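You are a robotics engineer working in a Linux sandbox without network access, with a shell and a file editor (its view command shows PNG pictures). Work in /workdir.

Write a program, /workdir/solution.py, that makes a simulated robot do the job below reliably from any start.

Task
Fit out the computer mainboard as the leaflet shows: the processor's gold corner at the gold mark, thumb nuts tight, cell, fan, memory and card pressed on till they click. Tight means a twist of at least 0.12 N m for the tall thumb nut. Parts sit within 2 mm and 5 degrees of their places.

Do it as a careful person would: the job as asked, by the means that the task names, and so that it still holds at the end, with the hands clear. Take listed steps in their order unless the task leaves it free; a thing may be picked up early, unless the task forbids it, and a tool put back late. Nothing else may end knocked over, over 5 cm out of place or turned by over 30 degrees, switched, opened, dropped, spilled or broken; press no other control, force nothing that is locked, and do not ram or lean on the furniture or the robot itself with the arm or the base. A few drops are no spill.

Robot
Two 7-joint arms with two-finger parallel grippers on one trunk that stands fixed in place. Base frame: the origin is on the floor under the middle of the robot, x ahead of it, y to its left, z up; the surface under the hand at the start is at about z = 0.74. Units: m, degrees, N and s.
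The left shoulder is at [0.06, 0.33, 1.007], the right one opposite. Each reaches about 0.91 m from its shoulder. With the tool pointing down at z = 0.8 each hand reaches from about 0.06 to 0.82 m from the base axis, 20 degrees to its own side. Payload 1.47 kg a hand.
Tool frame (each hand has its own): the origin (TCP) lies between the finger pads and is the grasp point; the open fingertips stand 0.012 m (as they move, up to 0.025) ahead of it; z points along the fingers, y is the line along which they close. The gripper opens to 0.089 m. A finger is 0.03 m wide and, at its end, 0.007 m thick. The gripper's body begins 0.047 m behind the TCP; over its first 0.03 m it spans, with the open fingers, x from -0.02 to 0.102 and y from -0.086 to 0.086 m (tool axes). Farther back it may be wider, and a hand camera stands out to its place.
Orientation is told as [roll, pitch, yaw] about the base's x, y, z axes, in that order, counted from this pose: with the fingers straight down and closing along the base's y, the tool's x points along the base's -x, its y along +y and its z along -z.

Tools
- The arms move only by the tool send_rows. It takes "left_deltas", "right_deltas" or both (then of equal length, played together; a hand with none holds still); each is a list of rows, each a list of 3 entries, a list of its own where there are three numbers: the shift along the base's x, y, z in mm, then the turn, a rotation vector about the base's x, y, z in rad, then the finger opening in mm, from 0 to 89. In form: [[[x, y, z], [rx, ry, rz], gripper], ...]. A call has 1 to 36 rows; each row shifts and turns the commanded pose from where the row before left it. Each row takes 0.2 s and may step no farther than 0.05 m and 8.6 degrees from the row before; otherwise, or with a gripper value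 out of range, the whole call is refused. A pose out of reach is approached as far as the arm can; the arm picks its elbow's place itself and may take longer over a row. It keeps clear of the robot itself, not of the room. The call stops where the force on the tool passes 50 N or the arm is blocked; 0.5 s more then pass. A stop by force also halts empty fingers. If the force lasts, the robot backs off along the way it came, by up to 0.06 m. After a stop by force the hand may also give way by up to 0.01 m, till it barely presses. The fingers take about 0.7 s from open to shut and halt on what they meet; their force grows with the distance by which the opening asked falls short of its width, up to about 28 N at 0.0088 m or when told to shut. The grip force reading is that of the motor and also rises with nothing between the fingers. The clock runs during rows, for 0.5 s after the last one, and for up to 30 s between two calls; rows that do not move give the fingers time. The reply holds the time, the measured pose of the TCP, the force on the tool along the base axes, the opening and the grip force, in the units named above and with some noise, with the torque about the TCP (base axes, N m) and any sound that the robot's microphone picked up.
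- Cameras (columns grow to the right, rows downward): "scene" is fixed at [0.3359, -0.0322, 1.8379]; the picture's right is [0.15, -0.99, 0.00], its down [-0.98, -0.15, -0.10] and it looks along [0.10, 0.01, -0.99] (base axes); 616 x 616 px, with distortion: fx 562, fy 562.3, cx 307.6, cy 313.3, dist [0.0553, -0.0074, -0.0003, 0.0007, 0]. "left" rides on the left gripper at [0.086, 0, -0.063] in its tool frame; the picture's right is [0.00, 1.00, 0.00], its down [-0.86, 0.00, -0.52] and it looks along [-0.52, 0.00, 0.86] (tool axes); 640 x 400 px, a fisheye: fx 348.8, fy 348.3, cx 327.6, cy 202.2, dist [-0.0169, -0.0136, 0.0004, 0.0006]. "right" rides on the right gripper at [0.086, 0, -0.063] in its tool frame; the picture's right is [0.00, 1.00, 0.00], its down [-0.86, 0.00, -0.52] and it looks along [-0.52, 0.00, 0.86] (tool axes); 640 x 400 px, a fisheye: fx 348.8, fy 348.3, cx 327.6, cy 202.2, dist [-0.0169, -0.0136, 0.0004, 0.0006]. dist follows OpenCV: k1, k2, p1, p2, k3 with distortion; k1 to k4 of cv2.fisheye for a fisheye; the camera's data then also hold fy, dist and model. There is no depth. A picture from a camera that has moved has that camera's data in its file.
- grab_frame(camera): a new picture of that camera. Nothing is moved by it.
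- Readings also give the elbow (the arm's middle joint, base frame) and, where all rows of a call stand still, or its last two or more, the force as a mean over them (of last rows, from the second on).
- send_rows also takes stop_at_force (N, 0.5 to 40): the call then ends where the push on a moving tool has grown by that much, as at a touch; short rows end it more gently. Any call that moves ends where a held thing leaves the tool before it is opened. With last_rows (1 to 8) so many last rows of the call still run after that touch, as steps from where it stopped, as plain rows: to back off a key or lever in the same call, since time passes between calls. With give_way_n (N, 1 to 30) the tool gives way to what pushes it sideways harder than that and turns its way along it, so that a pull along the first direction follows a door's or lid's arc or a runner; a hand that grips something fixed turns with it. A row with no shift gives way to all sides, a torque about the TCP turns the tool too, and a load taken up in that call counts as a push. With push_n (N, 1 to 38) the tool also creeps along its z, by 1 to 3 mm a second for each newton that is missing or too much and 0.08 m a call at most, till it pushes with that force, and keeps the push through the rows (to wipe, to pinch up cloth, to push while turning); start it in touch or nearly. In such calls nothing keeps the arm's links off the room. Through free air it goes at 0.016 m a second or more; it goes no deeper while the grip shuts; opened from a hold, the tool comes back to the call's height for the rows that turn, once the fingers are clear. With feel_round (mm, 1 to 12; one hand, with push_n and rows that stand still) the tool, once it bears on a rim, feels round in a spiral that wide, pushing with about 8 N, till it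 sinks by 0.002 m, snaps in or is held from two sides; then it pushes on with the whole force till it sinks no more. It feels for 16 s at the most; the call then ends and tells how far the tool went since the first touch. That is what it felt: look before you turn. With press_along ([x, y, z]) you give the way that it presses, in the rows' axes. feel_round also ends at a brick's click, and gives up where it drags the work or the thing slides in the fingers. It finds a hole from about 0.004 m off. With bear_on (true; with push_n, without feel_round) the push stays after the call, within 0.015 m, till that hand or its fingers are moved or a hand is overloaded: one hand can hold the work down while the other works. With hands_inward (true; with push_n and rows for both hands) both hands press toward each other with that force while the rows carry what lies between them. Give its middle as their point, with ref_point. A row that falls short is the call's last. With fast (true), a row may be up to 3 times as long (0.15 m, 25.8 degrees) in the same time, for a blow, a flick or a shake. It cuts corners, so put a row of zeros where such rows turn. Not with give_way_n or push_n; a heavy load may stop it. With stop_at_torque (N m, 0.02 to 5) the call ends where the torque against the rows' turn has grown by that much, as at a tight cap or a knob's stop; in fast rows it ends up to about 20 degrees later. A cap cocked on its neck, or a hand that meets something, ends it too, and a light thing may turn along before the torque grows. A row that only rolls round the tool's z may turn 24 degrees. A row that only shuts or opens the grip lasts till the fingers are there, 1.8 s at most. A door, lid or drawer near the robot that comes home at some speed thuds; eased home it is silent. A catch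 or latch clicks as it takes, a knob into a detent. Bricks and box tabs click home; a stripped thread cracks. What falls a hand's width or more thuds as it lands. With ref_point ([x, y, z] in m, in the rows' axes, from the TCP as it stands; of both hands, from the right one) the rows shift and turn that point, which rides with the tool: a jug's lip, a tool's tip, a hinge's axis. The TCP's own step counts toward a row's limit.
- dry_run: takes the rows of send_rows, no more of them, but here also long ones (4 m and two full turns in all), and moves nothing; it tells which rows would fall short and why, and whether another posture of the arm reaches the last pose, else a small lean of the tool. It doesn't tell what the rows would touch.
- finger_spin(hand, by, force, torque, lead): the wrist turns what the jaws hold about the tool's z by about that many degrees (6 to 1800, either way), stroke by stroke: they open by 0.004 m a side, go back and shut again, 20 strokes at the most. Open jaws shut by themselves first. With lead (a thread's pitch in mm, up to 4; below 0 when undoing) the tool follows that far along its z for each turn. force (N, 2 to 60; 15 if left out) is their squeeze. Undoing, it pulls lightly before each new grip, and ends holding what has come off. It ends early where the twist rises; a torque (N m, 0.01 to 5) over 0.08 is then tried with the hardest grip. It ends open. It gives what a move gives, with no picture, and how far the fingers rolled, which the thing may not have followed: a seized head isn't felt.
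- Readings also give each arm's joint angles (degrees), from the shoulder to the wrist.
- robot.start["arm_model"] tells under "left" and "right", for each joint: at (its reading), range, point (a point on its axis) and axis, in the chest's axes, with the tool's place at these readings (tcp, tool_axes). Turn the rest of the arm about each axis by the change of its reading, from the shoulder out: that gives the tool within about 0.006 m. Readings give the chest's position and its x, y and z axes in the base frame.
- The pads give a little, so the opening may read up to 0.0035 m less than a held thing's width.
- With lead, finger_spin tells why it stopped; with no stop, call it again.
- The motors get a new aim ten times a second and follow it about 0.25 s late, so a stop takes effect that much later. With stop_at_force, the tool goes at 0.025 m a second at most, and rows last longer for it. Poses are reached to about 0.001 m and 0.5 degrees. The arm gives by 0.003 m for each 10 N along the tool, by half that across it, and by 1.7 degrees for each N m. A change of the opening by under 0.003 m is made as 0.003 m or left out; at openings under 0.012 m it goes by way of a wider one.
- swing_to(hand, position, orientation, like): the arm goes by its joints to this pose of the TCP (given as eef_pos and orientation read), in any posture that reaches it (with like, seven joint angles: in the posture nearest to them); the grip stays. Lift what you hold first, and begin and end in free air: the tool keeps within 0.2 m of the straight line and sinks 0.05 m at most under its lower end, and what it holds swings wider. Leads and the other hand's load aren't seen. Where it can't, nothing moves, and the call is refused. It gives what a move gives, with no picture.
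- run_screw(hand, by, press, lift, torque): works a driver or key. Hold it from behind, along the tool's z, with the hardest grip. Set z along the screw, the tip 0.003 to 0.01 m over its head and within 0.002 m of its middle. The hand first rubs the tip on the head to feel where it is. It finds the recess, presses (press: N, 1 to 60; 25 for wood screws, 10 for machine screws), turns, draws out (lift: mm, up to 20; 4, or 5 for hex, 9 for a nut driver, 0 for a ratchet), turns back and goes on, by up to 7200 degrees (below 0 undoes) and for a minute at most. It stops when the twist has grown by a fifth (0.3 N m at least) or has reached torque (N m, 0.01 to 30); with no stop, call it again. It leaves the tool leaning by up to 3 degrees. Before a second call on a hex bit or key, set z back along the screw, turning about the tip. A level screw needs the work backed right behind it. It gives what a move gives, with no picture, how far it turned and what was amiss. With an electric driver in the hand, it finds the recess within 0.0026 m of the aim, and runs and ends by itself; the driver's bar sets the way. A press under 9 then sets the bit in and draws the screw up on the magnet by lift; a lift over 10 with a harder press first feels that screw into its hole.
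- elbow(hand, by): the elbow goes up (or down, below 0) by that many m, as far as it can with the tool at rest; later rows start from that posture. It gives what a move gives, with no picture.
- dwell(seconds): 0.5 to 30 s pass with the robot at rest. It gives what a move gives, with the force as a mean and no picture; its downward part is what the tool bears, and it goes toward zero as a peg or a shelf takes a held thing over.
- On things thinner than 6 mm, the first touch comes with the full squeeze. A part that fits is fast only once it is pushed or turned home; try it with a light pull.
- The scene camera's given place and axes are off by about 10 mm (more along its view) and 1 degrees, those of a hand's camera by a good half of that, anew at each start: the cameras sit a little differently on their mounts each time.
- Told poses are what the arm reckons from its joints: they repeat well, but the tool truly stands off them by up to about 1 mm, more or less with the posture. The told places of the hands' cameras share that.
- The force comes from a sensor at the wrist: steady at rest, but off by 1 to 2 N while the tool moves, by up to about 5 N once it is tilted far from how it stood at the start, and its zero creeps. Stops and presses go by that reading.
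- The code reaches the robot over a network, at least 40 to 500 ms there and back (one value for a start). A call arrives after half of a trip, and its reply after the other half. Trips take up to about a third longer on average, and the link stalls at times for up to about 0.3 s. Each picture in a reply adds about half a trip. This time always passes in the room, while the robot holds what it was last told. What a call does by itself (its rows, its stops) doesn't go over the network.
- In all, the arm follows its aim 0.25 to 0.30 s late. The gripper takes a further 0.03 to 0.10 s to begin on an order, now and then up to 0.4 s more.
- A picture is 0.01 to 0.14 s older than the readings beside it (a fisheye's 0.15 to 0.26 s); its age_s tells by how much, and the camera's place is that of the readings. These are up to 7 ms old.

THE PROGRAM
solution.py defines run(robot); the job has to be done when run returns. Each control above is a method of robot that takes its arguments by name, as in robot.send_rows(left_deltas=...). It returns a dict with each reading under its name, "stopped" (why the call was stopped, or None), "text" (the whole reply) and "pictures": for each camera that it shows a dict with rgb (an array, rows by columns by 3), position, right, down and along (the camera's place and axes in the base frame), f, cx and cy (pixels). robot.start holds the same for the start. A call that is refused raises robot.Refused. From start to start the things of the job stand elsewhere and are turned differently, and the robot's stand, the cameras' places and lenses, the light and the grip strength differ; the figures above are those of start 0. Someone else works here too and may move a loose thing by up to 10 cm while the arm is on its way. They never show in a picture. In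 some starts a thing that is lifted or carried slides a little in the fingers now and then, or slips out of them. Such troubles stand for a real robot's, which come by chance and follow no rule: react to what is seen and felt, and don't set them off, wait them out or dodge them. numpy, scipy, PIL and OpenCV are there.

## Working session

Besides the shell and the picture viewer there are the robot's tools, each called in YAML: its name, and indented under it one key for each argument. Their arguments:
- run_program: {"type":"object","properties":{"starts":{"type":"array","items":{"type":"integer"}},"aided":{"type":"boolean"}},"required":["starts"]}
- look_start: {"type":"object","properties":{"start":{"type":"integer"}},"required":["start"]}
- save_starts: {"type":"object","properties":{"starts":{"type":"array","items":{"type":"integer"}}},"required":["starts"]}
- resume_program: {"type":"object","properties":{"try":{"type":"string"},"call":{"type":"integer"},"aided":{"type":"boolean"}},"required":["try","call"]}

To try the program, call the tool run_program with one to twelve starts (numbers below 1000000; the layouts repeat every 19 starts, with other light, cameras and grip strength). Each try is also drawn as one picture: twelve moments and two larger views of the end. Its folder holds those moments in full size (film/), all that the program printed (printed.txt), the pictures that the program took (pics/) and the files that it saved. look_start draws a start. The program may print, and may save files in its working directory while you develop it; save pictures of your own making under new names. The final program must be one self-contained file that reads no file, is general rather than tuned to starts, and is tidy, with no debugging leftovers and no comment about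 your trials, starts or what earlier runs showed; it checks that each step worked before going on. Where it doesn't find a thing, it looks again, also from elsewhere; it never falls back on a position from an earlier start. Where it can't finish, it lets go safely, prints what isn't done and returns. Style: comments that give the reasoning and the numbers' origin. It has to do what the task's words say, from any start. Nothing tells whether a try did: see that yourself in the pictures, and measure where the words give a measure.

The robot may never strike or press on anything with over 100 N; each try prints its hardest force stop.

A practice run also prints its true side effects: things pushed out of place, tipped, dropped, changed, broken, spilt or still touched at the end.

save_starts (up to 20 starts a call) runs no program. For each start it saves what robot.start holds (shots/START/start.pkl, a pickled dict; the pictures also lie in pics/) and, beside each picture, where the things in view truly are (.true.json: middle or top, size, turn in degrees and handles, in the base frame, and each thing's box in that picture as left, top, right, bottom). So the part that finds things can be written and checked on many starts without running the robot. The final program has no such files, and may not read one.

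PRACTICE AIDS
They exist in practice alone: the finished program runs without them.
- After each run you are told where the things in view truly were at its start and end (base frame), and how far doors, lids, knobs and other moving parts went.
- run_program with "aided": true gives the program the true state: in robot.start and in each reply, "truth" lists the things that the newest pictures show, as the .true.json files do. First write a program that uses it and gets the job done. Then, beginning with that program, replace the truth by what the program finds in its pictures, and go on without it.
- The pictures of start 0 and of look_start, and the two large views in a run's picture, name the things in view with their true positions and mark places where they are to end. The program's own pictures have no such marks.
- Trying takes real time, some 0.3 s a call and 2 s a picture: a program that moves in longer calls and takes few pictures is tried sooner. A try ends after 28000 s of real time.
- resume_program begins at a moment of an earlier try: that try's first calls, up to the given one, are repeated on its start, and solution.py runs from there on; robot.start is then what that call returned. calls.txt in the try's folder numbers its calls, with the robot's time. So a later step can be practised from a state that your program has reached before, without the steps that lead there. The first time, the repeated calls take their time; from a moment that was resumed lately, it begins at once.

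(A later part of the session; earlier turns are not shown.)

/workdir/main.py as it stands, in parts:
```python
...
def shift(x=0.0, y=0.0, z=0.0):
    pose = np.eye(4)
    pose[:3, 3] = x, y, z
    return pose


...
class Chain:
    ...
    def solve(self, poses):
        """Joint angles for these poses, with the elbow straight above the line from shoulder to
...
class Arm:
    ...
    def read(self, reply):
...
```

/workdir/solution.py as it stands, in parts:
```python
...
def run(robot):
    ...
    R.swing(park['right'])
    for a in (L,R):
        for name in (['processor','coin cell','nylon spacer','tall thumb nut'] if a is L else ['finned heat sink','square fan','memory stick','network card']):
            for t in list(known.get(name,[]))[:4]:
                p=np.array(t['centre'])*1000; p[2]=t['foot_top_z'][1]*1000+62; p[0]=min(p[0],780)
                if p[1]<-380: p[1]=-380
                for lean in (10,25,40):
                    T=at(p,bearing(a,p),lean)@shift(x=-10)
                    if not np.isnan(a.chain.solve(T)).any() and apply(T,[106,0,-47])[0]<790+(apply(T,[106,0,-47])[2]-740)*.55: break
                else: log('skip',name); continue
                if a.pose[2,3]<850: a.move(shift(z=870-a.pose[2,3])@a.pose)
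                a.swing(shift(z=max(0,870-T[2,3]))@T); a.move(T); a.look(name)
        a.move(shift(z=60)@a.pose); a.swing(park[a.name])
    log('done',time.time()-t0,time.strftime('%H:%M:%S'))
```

run_program:
  starts: [1,2,3,4,5,6,7,8,9]
  aided: true

```text
start 1: the program ran to its end; ended at 182 s after 119 calls; force stops 0; side effects: none; picture: runs/019_start1/film.png
truly, at the start (base frame, m): computer mainboard middle [0.618, -0.035, 0.761], turned -90.0 degrees; processor middle [0.56, 0.155, 0.753], turned -90.0 degrees; finned heat sink middle [0.431, -0.222, 0.759], turned 128.0 degrees; nylon spacer middle [0.453, 0.045, 0.746], turned -147.0 degrees; nylon spacer middle [0.478, 0.338, 0.746], turned -2.0 degrees; nylon spacer middle [0.773, 0.194, 0.746], turned -116.0 degrees; nylon spacer middle [0.468, 0.218, 0.746], turned -69.0 degrees; coin cell middle [0.56, 0.24, 0.753], turned -90.0 degrees; tall thumb nut middle [0.67, 0.281, 0.752], turned 67.0 degrees; tall thumb nut middle [0.706, 0.185, 0.752], turned -69.0 degrees; tall thumb nut middle [0.739, 0.154, 0.75], turned 8.0 degrees; tall thumb nut middle [0.755, 0.077, 0.748], turned -136.0 degrees; square fan middle [0.499, -0.342, 0.747], turned -21.0 degrees; memory stick middle [0.69, -0.194, 0.761], turned -89.0 degrees; memory stick middle [0.69, -0.236, 0.761], turned -89.0 degrees; network card middle [0.645, -0.441, 0.748], turned 170.0 degrees
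truly, at the end (base frame, m): computer mainboard middle [0.618, -0.035, 0.761], turned -90.0 degrees; processor middle [0.56, 0.155, 0.753], turned -90.0 degrees; finned heat sink middle [0.431, -0.222, 0.759], turned 128.0 degrees; nylon spacer middle [0.453, 0.045, 0.746], turned -147.0 degrees; nylon spacer middle [0.478, 0.338, 0.746], turned -2.0 degrees; nylon spacer middle [0.773, 0.194, 0.746], turned -116.0 degrees; nylon spacer middle [0.468, 0.218, 0.746], turned -69.0 degrees; coin cell middle [0.56, 0.24, 0.753], turned -90.0 degrees; tall thumb nut middle [0.67, 0.281, 0.752], turned 67.0 degrees; tall thumb nut middle [0.706, 0.185, 0.752], turned -69.0 degrees; tall thumb nut middle [0.739, 0.154, 0.75], turned 8.0 degrees; tall thumb nut middle [0.755, 0.077, 0.748], turned -136.0 degrees; square fan middle [0.499, -0.342, 0.747], turned -21.0 degrees; memory stick middle [0.69, -0.194, 0.761], turned -89.0 degrees; memory stick middle [0.69, -0.236, 0.761], turned -89.0 degrees; network card middle [0.645, -0.441, 0.748], turned 170.0 degrees

start 2: the program ran to its end; ended at 180 s after 119 calls; force stops 0; side effects: none; picture: runs/019_start2/film.png
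truly, at the start (base frame, m): computer mainboard middle [0.683, 0.025, 0.761], turned -96.0 degrees; processor middle [0.61, 0.205, 0.753], turned -90.0 degrees; finned heat sink middle [0.492, -0.107, 0.759], turned -65.0 degrees; nylon spacer middle [0.537, 0.298, 0.746], turned 118.0 degrees; nylon spacer middle [0.707, 0.18, 0.75], turned -42.0 degrees; nylon spacer middle [0.512, 0.179, 0.746], turned 74.0 degrees; nylon spacer middle [0.496, 0.04, 0.746], turned -16.0 degrees; coin cell middle [0.61, 0.29, 0.753], turned -90.0 degrees; tall thumb nut middle [0.719, 0.353, 0.752], turned -178.0 degrees; tall thumb nut middle [0.723, 0.276, 0.752], turned 45.0 degrees; tall thumb nut middle [0.86, 0.257, 0.747], turned -80.0 degrees; tall thumb nut middle [0.751, 0.174, 0.752], turned -19.0 degrees; square fan middle [0.595, -0.421, 0.747], turned 11.0 degrees; memory stick middle [0.739, -0.134, 0.761], turned -92.0 degrees; memory stick middle [0.738, -0.176, 0.761], turned -92.0 degrees; network card middle [0.725, -0.344, 0.75], turned 20.0 degrees
truly, at the end (base frame, m): computer mainboard middle [0.683, 0.025, 0.761], turned -96.0 degrees; processor middle [0.61, 0.205, 0.753], turned -90.0 degrees; finned heat sink middle [0.492, -0.107, 0.759], turned -65.0 degrees; nylon spacer middle [0.537, 0.298, 0.746], turned 118.0 degrees; nylon spacer middle [0.707, 0.18, 0.75], turned -42.0 degrees; nylon spacer middle [0.512, 0.179, 0.746], turned 74.0 degrees; nylon spacer middle [0.496, 0.04, 0.746], turned -16.0 degrees; coin cell middle [0.61, 0.29, 0.753], turned -90.0 degrees; tall thumb nut middle [0.719, 0.353, 0.752], turned -178.0 degrees; tall thumb nut middle [0.723, 0.276, 0.752], turned 45.0 degrees; tall thumb nut middle [0.86, 0.257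, 0.747], turned -80.0 degrees; tall thumb nut middle [0.751, 0.174, 0.752], turned -19.0 degrees; square fan middle [0.595, -0.421, 0.747], turned 11.0 degrees; memory stick middle [0.739, -0.134, 0.761], turned -92.0 degrees; memory stick middle [0.738, -0.176, 0.761], turned -92.0 degrees; network card middle [0.725, -0.344, 0.75], turned 20.0 degrees

start 3: the program ran to its end; ended at 158 s after 119 calls; force stops 0; side effects: none; picture: runs/019_start3/film.png
truly, at the start (base frame, m): computer mainboard middle [0.637, 0.009, 0.761], turned -92.0 degrees; processor middle [0.56, 0.205, 0.753], turned -90.0 degrees; finned heat sink middle [0.452, -0.088, 0.759], turned -1.0 degrees; nylon spacer middle [0.437, 0.091, 0.746], turned -61.0 degrees; nylon spacer middle [0.552, 0.389, 0.746], turned -154.0 degrees; nylon spacer middle [0.629, 0.452, 0.746], turned -28.0 degrees; nylon spacer middle [0.449, 0.347, 0.746], turned -154.0 degrees; coin cell middle [0.56, 0.29, 0.753], turned -90.0 degrees; tall thumb nut middle [0.735, 0.396, 0.747], turned -118.0 degrees; tall thumb nut middle [0.794, 0.264, 0.747], turned -84.0 degrees; tall thumb nut middle [0.76, 0.195, 0.747], turned 57.0 degrees; tall thumb nut middle [0.706, 0.156, 0.75], turned -155.0 degrees; square fan middle [0.403, -0.222, 0.747], turned 63.0 degrees; memory stick middle [0.642, -0.188, 0.761], turned -80.0 degrees; memory stick middle [0.649, -0.229, 0.761], turned -80.0 degrees; network card middle [0.632, -0.369, 0.751], turned -35.0 degrees
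truly, at the end (base frame, m): computer mainboard middle [0.637, 0.009, 0.761], turned -92.0 degrees; processor middle [0.56, 0.205, 0.753], turned -90.0 degrees; finned heat sink middle [0.452, -0.088, 0.759], turned -1.0 degrees; nylon spacer middle [0.437, 0.091, 0.746], turned -61.0 degrees; nylon spacer middle [0.552, 0.389, 0.746], turned -154.0 degrees; nylon spacer middle [0.629, 0.452, 0.746], turned -28.0 degrees; nylon spacer middle [0.449, 0.347, 0.746], turned -154.0 degrees; coin cell middle [0.56, 0.29, 0.753], turned -90.0 degrees; tall thumb nut middle [0.735, 0.396, 0.747], turned -118.0 degrees; tall thumb nut middle [0.794, 0.264, 0.747], turned -84.0 degrees; tall thumb nut middle [0.76, 0.195, 0.747], turned 57.0 degrees; tall thumb nut middle [0.706, 0.156, 0.75], turned -155.0 degrees; square fan middle [0.403, -0.222, 0.747], turned 63.0 degrees; memory stick middle [0.642, -0.188, 0.761], turned -80.0 degrees; memory stick middle [0.649, -0.229, 0.761], turned -80.0 degrees; network card middle [0.632, -0.369, 0.751], turned -35.0 degrees

start 4: the program crashed; ended at 105 s after 66 calls; force stops 0; side effects: none; picture: runs/019_start4/film.png
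truly, at the start (base frame, m): computer mainboard middle [0.618, 0.015, 0.761], turned -90.0 degrees; processor middle [0.525, 0.223, 0.753], turned -66.0 degrees; finned heat sink middle [0.503, -0.2, 0.759], turned -153.0 degrees; nylon spacer middle [0.756, -0.002, 0.746], turned -3.0 degrees; nylon spacer middle [0.633, 0.376, 0.75], turned -153.0 degrees; nylon spacer middle [0.649, 0.311, 0.75], turned 45.0 degrees; nylon spacer middle [0.474, 0.103, 0.746], turned -14.0 degrees; coin cell middle [0.489, 0.3, 0.753], turned -66.0 degrees; tall thumb nut middle [0.759, 0.37, 0.747], turned 37.0 degrees; tall thumb nut middle [0.797, 0.248, 0.748], turned 53.0 degrees; tall thumb nut middle [0.682, 0.322, 0.749], turned 145.0 degrees; tall thumb nut middle [0.673, 0.265, 0.752], turned -118.0 degrees; square fan middle [0.402, -0.313, 0.747], turned -34.0 degrees; memory stick middle [0.679, -0.155, 0.761], turned -96.0 degrees; memory stick middle [0.674, -0.197, 0.761], turned -96.0 degrees; network card middle [0.69, -0.301, 0.752], turned -110.0 degrees
truly, at the end (base frame, m): computer mainboard middle [0.618, 0.015, 0.761], turned -90.0 degrees; processor middle [0.525, 0.223, 0.753], turned -66.0 degrees; finned heat sink middle [0.503, -0.2, 0.759], turned -153.0 degrees; nylon spacer middle [0.756, -0.002, 0.746], turned -3.0 degrees; nylon spacer middle [0.633, 0.376, 0.75], turned -153.0 degrees; nylon spacer middle [0.649, 0.311, 0.75], turned 45.0 degrees; nylon spacer middle [0.474, 0.103, 0.746], turned -14.0 degrees; coin cell middle [0.489, 0.3, 0.753], turned -66.0 degrees; tall thumb nut middle [0.759, 0.37, 0.747], turned 37.0 degrees; tall thumb nut middle [0.797, 0.248, 0.748], turned 53.0 degrees; tall thumb nut middle [0.682, 0.322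, 0.749], turned 145.0 degrees; tall thumb nut middle [0.673, 0.265, 0.752], turned -118.0 degrees; square fan middle [0.402, -0.313, 0.747], turned -34.0 degrees; memory stick middle [0.679, -0.155, 0.761], turned -96.0 degrees; memory stick middle [0.674, -0.197, 0.761], turned -96.0 degrees; network card middle [0.69, -0.301, 0.752], turned -110.0 degrees
Traceback (most recent call last):
  File "solution.py", line 44, in run
    a.swing(shift(z=max(0,870-T[2,3]))@T); a.move(T); a.look(name)
    ~~~~~~~^^^^^^^^^^^^^^^^^^^^^^^^^^^^^^
  File "/workdir/main.py", line 591, in swing
    return self.read(self.robot.swing_to(hand=self.name, position=(place_of(pose) / 1000).tolist(),
                     ~~~~~~~~~~~~~~~~~~~^^^^^^^^^^^^^^^^^^^^^^^^^^^^^^^^^^^^^^^^^^^^^^^^^^^^^^^^^^^
  File "/workdir/rec.py", line 14, in call
    try: r=f(**kw)
           ~^^^^^^
Refused: NaN is not a number from -1000 to 1000

start 5: the program ran to its end; ended at 167 s after 119 calls; force stops 0; side effects: none; picture: runs/019_start5/film.png
truly, at the start (base frame, m): computer mainboard middle [0.583, 0.095, 0.761], turned 86.0 degrees; processor middle [0.56, 0.305, 0.753], turned -90.0 degrees; finned heat sink middle [0.38, -0.037, 0.759], turned -39.0 degrees; nylon spacer middle [0.497, 0.242, 0.746], turned 135.0 degrees; nylon spacer middle [0.592, 0.455, 0.75], turned -160.0 degrees; nylon spacer middle [0.494, 0.392, 0.746], turned -54.0 degrees; nylon spacer middle [0.396, 0.262, 0.746], turned 52.0 degrees; coin cell middle [0.56, 0.39, 0.753], turned -90.0 degrees; tall thumb nut middle [0.821, 0.373, 0.747], turned 72.0 degrees; tall thumb nut middle [0.743, 0.324, 0.749], turned 149.0 degrees; tall thumb nut middle [0.663, 0.306, 0.752], turned 54.0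 degrees; tall thumb nut middle [0.753, 0.202, 0.748], turned -47.0 degrees; square fan middle [0.494, -0.227, 0.747], turned -58.0 degrees; memory stick middle [0.656, -0.062, 0.761], turned -89.0 degrees; memory stick middle [0.657, -0.104, 0.761], turned -89.0 degrees; network card middle [0.738, -0.22, 0.751], turned 16.0 degrees
truly, at the end (base frame, m): computer mainboard middle [0.583, 0.095, 0.761], turned 86.0 degrees; processor middle [0.56, 0.305, 0.753], turned -90.0 degrees; finned heat sink middle [0.38, -0.037, 0.759], turned -39.0 degrees; nylon spacer middle [0.497, 0.242, 0.746], turned 135.0 degrees; nylon spacer middle [0.592, 0.455, 0.75], turned -160.0 degrees; nylon spacer middle [0.494, 0.392, 0.746], turned -54.0 degrees; nylon spacer middle [0.396, 0.262, 0.746], turned 52.0 degrees; coin cell middle [0.56, 0.39, 0.753], turned -90.0 degrees; tall thumb nut middle [0.821, 0.373, 0.747], turned 72.0 degrees; tall thumb nut middle [0.743, 0.324, 0.749], turned 149.0 degrees; tall thumb nut middle [0.663, 0.306, 0.752], turned 54.0 degrees; tall thumb nut middle [0.753, 0.202, 0.748], turned -47.0 degrees; square fan middle [0.494, -0.227, 0.747], turned -58.0 degrees; memory stick middle [0.656, -0.062, 0.761], turned -89.0 degrees; memory stick middle [0.657, -0.104, 0.761], turned -89.0 degrees; network card middle [0.738, -0.22, 0.751], turned 16.0 degrees

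start 6: the program ran to its end; ended at 158 s after 119 calls; force stops 0; side effects: none; picture: runs/019_start6/film.png
truly, at the start (base frame, m): computer mainboard middle [0.602, 0.101, 0.761], turned -91.0 degrees; processor middle [0.56, 0.305, 0.753], turned -90.0 degrees; finned heat sink middle [0.447, -0.115, 0.759], turned 37.0 degrees; nylon spacer middle [0.737, 0.145, 0.746], turned 132.0 degrees; nylon spacer middle [0.467, 0.198, 0.746], turned 7.0 degrees; nylon spacer middle [0.762, 0.405, 0.746], turned -24.0 degrees; nylon spacer middle [0.749, 0.079, 0.746], turned -25.0 degrees; coin cell middle [0.56, 0.39, 0.753], turned -90.0 degrees; tall thumb nut middle [0.707, 0.525, 0.747], turned 3.0 degrees; tall thumb nut middle [0.705, 0.446, 0.752], turned -89.0 degrees; tall thumb nut middle [0.658, 0.323, 0.752], turned -73.0 degrees; tall thumb nut middle [0.718, 0.306, 0.751], turned 2.0 degrees; square fan middle [0.572, -0.317, 0.747], turned -42.0 degrees; memory stick middle [0.648, -0.079, 0.761], turned -91.0 degrees; memory stick middle [0.647, -0.121, 0.761], turned -91.0 degrees; network card middle [0.664, -0.214, 0.752], turned -91.0 degrees
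truly, at the end (base frame, m): computer mainboard middle [0.602, 0.101, 0.761], turned -91.0 degrees; processor middle [0.56, 0.305, 0.753], turned -90.0 degrees; finned heat sink middle [0.447, -0.115, 0.759], turned 37.0 degrees; nylon spacer middle [0.737, 0.145, 0.746], turned 132.0 degrees; nylon spacer middle [0.467, 0.198, 0.746], turned 7.0 degrees; nylon spacer middle [0.762, 0.405, 0.746], turned -24.0 degrees; nylon spacer middle [0.749, 0.079, 0.746], turned -25.0 degrees; coin cell middle [0.56, 0.39, 0.753], turned -90.0 degrees; tall thumb nut middle [0.707, 0.525, 0.747], turned 3.0 degrees; tall thumb nut middle [0.703, 0.446, 0.751], turned -154.0 degrees; tall thumb nut middle [0.642, 0.385, 0.752], turned -154.0 degrees; tall thumb nut middle [0.718, 0.306, 0.751], turned 2.0 degrees; square fan middle [0.572, -0.317, 0.747], turned -42.0 degrees; memory stick middle [0.648, -0.079, 0.761], turned -91.0 degrees; memory stick middle [0.647, -0.121, 0.761], turned -91.0 degrees; network card middle [0.664, -0.214, 0.752], turned -91.0 degrees

start 7: the program ran to its end; ended at 161 s after 119 calls; force stops 0; side effects: none; picture: runs/019_start7/film.png
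truly, at the start (base frame, m): computer mainboard middle [0.638, 0.003, 0.761], turned -84.0 degrees; processor middle [0.61, 0.205, 0.753], turned -90.0 degrees; finned heat sink middle [0.531, -0.218, 0.759], turned -87.0 degrees; nylon spacer middle [0.483, 0.157, 0.746], turned 26.0 degrees; nylon spacer middle [0.692, 0.333, 0.75], turned -157.0 degrees; nylon spacer middle [0.505, 0.261, 0.746], turned -119.0 degrees; nylon spacer middle [0.464, -0.042, 0.746], turned 53.0 degrees; coin cell middle [0.61, 0.29, 0.753], turned -90.0 degrees; tall thumb nut middle [0.594, 0.393, 0.747], turned 115.0 degrees; tall thumb nut middle [0.782, 0.267, 0.749], turned 127.0 degrees; tall thumb nut middle [0.731, 0.203, 0.752], turned -92.0 degrees; tall thumb nut middle [0.779, 0.163, 0.749], turned 164.0 degrees; square fan middle [0.408, -0.23, 0.747], turned 51.0 degrees; memory stick middle [0.733, -0.155, 0.761], turned -90.0 degrees; memory stick middle [0.733, -0.197, 0.761], turned -90.0 degrees; network card middle [0.758, -0.288, 0.752], turned -97.0 degrees
truly, at the end (base frame, m): computer mainboard middle [0.638, 0.003, 0.761], turned -84.0 degrees; processor middle [0.61, 0.205, 0.753], turned -90.0 degrees; finned heat sink middle [0.531, -0.218, 0.759], turned -87.0 degrees; nylon spacer middle [0.483, 0.157, 0.746], turned 26.0 degrees; nylon spacer middle [0.692, 0.333, 0.75], turned -157.0 degrees; nylon spacer middle [0.505, 0.261, 0.746], turned -119.0 degrees; nylon spacer middle [0.464, -0.042, 0.746], turned 53.0 degrees; coin cell middle [0.61, 0.29, 0.753], turned -90.0 degrees; tall thumb nut middle [0.594, 0.393, 0.747], turned 115.0 degrees; tall thumb nut middle [0.782, 0.267, 0.749], turned 127.0 degrees; tall thumb nut middle [0.731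, 0.203, 0.752], turned -92.0 degrees; tall thumb nut middle [0.779, 0.163, 0.749], turned 164.0 degrees; square fan middle [0.408, -0.23, 0.747], turned 51.0 degrees; memory stick middle [0.733, -0.155, 0.761], turned -90.0 degrees; memory stick middle [0.733, -0.197, 0.761], turned -90.0 degrees; network card middle [0.758, -0.288, 0.752], turned -97.0 degrees

start 8: the program ran to its end; ended at 166 s after 119 calls; force stops 0; side effects: none; picture: runs/019_start8/film.png
truly, at the start (base frame, m): computer mainboard middle [0.645, 0.071, 0.761], turned -86.0 degrees; processor middle [0.552, 0.291, 0.753], turned -102.0 degrees; finned heat sink middle [0.338, -0.119, 0.759], turned 112.0 degrees; nylon spacer middle [0.44, 0.133, 0.746], turned 163.0 degrees; nylon spacer middle [0.688, 0.301, 0.75], turned -132.0 degrees; nylon spacer middle [0.808, 0.375, 0.746], turned -93.0 degrees; nylon spacer middle [0.506, 0.122, 0.746], turned -69.0 degrees; coin cell middle [0.569, 0.374, 0.753], turned -102.0 degrees; tall thumb nut middle [0.683, 0.439, 0.75], turned 72.0 degrees; tall thumb nut middle [0.672, 0.335, 0.752], turned -107.0 degrees; tall thumb nut middle [0.633, 0.306, 0.755], turned -11.0 degrees; tall thumb nut middle [0.701, 0.256, 0.752], turned -107.0 degrees; square fan middle [0.5, -0.204, 0.747], turned -52.0 degrees; memory stick middle [0.65, -0.134, 0.761], turned -84.0 degrees; memory stick middle [0.654, -0.176, 0.761], turned -84.0 degrees; network card middle [0.635, -0.299, 0.748], turned -167.0 degrees
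truly, at the end (base frame, m): computer mainboard middle [0.645, 0.071, 0.761], turned -86.0 degrees; processor middle [0.552, 0.291, 0.753], turned -102.0 degrees; finned heat sink middle [0.338, -0.119, 0.759], turned 112.0 degrees; nylon spacer middle [0.44, 0.133, 0.746], turned 163.0 degrees; nylon spacer middle [0.688, 0.301, 0.75], turned -132.0 degrees; nylon spacer middle [0.808, 0.375, 0.746], turned -93.0 degrees; nylon spacer middle [0.506, 0.122, 0.746], turned -69.0 degrees; coin cell middle [0.569, 0.374, 0.753], turned -102.0 degrees; tall thumb nut middle [0.683, 0.439, 0.75], turned 72.0 degrees; tall thumb nut middle [0.672, 0.335, 0.752], turned -107.0 degrees; tall thumb nut middle [0.633, 0.306, 0.755], turned -11.0 degrees; tall thumb nut middle [0.701, 0.256, 0.752], turned -107.0 degrees; square fan middle [0.5, -0.204, 0.747], turned -52.0 degrees; memory stick middle [0.65, -0.134, 0.761], turned -84.0 degrees; memory stick middle [0.654, -0.176, 0.761], turned -84.0 degrees; network card middle [0.635, -0.299, 0.748], turned -167.0 degrees

start 9: the program ran to its end; ended at 178 s after 107 calls; force stops 0; side effects: none; picture: runs/019_start9/film.png
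truly, at the start (base frame, m): computer mainboard middle [0.656, 0.104, 0.761], turned 84.0 degrees; processor middle [0.521, 0.297, 0.753], turned -84.0 degrees; finned heat sink middle [0.452, 0.184, 0.759], turned 0.0 degrees; nylon spacer middle [0.597, 0.493, 0.746], turned 95.0 degrees; nylon spacer middle [0.731, 0.37, 0.746], turned 139.0 degrees; nylon spacer middle [0.603, 0.368, 0.75], turned -83.0 degrees; nylon spacer middle [0.51, 0.413, 0.75], turned -130.0 degrees; coin cell middle [0.513, 0.381, 0.753], turned -84.0 degrees; tall thumb nut middle [0.666, 0.544, 0.747], turned 51.0 degrees; tall thumb nut middle [0.781, 0.376, 0.747], turned -67.0 degrees; tall thumb nut middle [0.653, 0.341, 0.766], turned 96.0 degrees; tall thumb nut middle [0.732, 0.333, 0.748], turned 179.0 degrees; square fan middle [0.551, -0.306, 0.747], turned -66.0 degrees; memory stick middle [0.688, -0.066, 0.761], turned -96.0 degrees; memory stick middle [0.684, -0.107, 0.761], turned -96.0 degrees; network card middle [0.753, -0.222, 0.751], turned 81.0 degrees
truly, at the end (base frame, m): computer mainboard middle [0.656, 0.104, 0.761], turned 84.0 degrees; processor middle [0.521, 0.297, 0.753], turned -84.0 degrees; finned heat sink middle [0.452, 0.184, 0.759], turned 0.0 degrees; nylon spacer middle [0.597, 0.493, 0.746], turned 95.0 degrees; nylon spacer middle [0.731, 0.37, 0.746], turned 139.0 degrees; nylon spacer middle [0.603, 0.368, 0.75], turned -83.0 degrees; nylon spacer middle [0.51, 0.413, 0.75], turned -130.0 degrees; coin cell middle [0.513, 0.381, 0.753], turned -84.0 degrees; tall thumb nut middle [0.666, 0.544, 0.747], turned 51.0 degrees; tall thumb nut middle [0.781, 0.376, 0.747], turned -67.0 degrees; tall thumb nut middle [0.653, 0.341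, 0.766], turned 96.0 degrees; tall thumb nut middle [0.732, 0.333, 0.748], turned 179.0 degrees; square fan middle [0.551, -0.306, 0.747], turned -66.0 degrees; memory stick middle [0.688, -0.066, 0.761], turned -96.0 degrees; memory stick middle [0.684, -0.107, 0.761], turned -96.0 degrees; network card middle [0.753, -0.222, 0.751], turned 81.0 degrees
```

```bash
cd /workdir; python - <<'E'
s=open('solution.py').read()
s=s.replace("if not np.isnan(a.chain.solve(T)).any() and apply","if not np.isnan(a.chain.solve([T,shift(z=max(0,870-T[2,3]))@T])).any() and apply")
open('solution.py','w').write(s)
E
grep -h '^cal\|^done\|^board\|skip' runs/019_start*/log.txt | cut -c1-150
```

```text
board [615.4 -29.2 759.8] yaw -89.7 tilt 0.4
cal left [618.2 -34.7 756.9] yaw -89.9 tilt 0.0 0.8841028676583429 [ 5.61 -0.49  2.82]
board [616.6 -29.6 763.4] yaw -90.1 tilt 0.3
cal right [617.9 -34.6 756.6] yaw -89.6 tilt 0.0 0.839732446172865 [ 2.79 -2.29  6.91]
done 188.5518627166748 02:37:02
board [685.2  28.8 750.8] yaw -96.8 tilt 0.5
cal left [682.9  25.2 755.7] yaw -96.6 tilt 0.0 0.8840992357188536 [ 1.71  2.01 -4.48]
board [688.9  24.3 765.6] yaw -95.7 tilt 0.4
cal right [683.4  26.3 756.8] yaw -95.9 tilt 0.0 0.8688557436049702 [-1.77  3.28  7.84]
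done 174.64522695541382 02:36:35
board [637.7  11.7 750.9] yaw -91.8 tilt 0.2
cal left [636.4  10.4 758. ] yaw -91.7 tilt 0.0 0.8482774330794854 [-0.62  1.65 -6.8 ]
board [640.4  16.5 755.8] yaw -91.9 tilt 0.1
cal right [636.6   9.4 757.5] yaw -92.0 tilt 0.0 0.8536230237937653 [ 4.    3.3  -2.32]
done 168.54938006401062 02:38:16
board [616.7  17.3 760.2] yaw -90.4 tilt 0.2
cal left [618.   15.7 757.6] yaw -89.6 tilt 0.0 0.8534509902982939 [ 1.14 -1.57  2.37]
board [621.   17.7 761.2] yaw -89.5 tilt 0.3
cal right [617.9  15.9 755.6] yaw -89.4 tilt 0.0 0.834085787659662 [-0.53  0.4   4.72]
board [581.2  97.8 758.5] yaw 86.3 tilt 0.3
cal left [583.2  95.9 756.7] yaw 86.1 tilt 0.0 0.8750400066396813 [-1.77 -0.63  1.67]
board [591.5  89.3 752.2] yaw 86.1 tilt 0.2
cal right [583.3  96.6 756.5] yaw 86.4 tilt 0.0 0.8782193914656449 [-8.75  7.01 -5.27]
done 175.65462183952332 02:37:41
board [601.8 105.7 748.9] yaw -90.2 tilt 0.3
cal left [601.9 101.6 756.8] yaw -90.2 tilt 0.0 0.8818696914667716 [ 0.33 -0.5  -8.29]
board [603.4 100.8 759.7] yaw -90.8 tilt 0.3
cal right [602.  100.9 755.9] yaw -90.3 tilt 0.0 0.8313202862516371 [-3.62  1.84  2.56]
done 172.48243260383606 02:37:36
board [637.8   5.2 764.3] yaw -83.7 tilt 0.4
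cal left [638.9   3.5 758.9] yaw -83.9 tilt 0.0 0.8869308265578842 [ 3.73 -0.58  4.83]
board [638.2   1.3 761.8] yaw -84.9 tilt 0.6
cal right [638.9   3.9 756.8] yaw -83.7 tilt 0.0 0.8502356449066256 [-0.8  -4.55  4.18]
done 173.30293560028076 02:37:47
board [646.6  63.4 751.7] yaw -86.7 tilt 0.2
cal left [645.4  70.9 756.9] yaw -86.3 tilt 0.0 0.8654268079860495 [-6.13  0.22 -5.16]
board [641.5  71.3 749.8] yaw -85.8 tilt 0.3
cal right [645.5  70.9 753.3] yaw -85.6 tilt 0.0 0.8691657570119925 [-1.98 -4.7  -3.92]
done 175.07571244239807 02:37:43
board [650.6  97.6 765.7] yaw 84.0 tilt 0.4
cal left [655.9 103.4 757. ] yaw 84.0 tilt 0.0 0.9049159210855223 [-6.1  -3.6   9.29]
board [657.1 108.3 760.5] yaw 83.3 tilt 0.3
cal right [656.9 109.8 761. ] yaw 83.3 tilt 0.0 0.8778919368120687 [ 0.14 -0.01  0.07]
done 176.26438570022583 02:36:55
```

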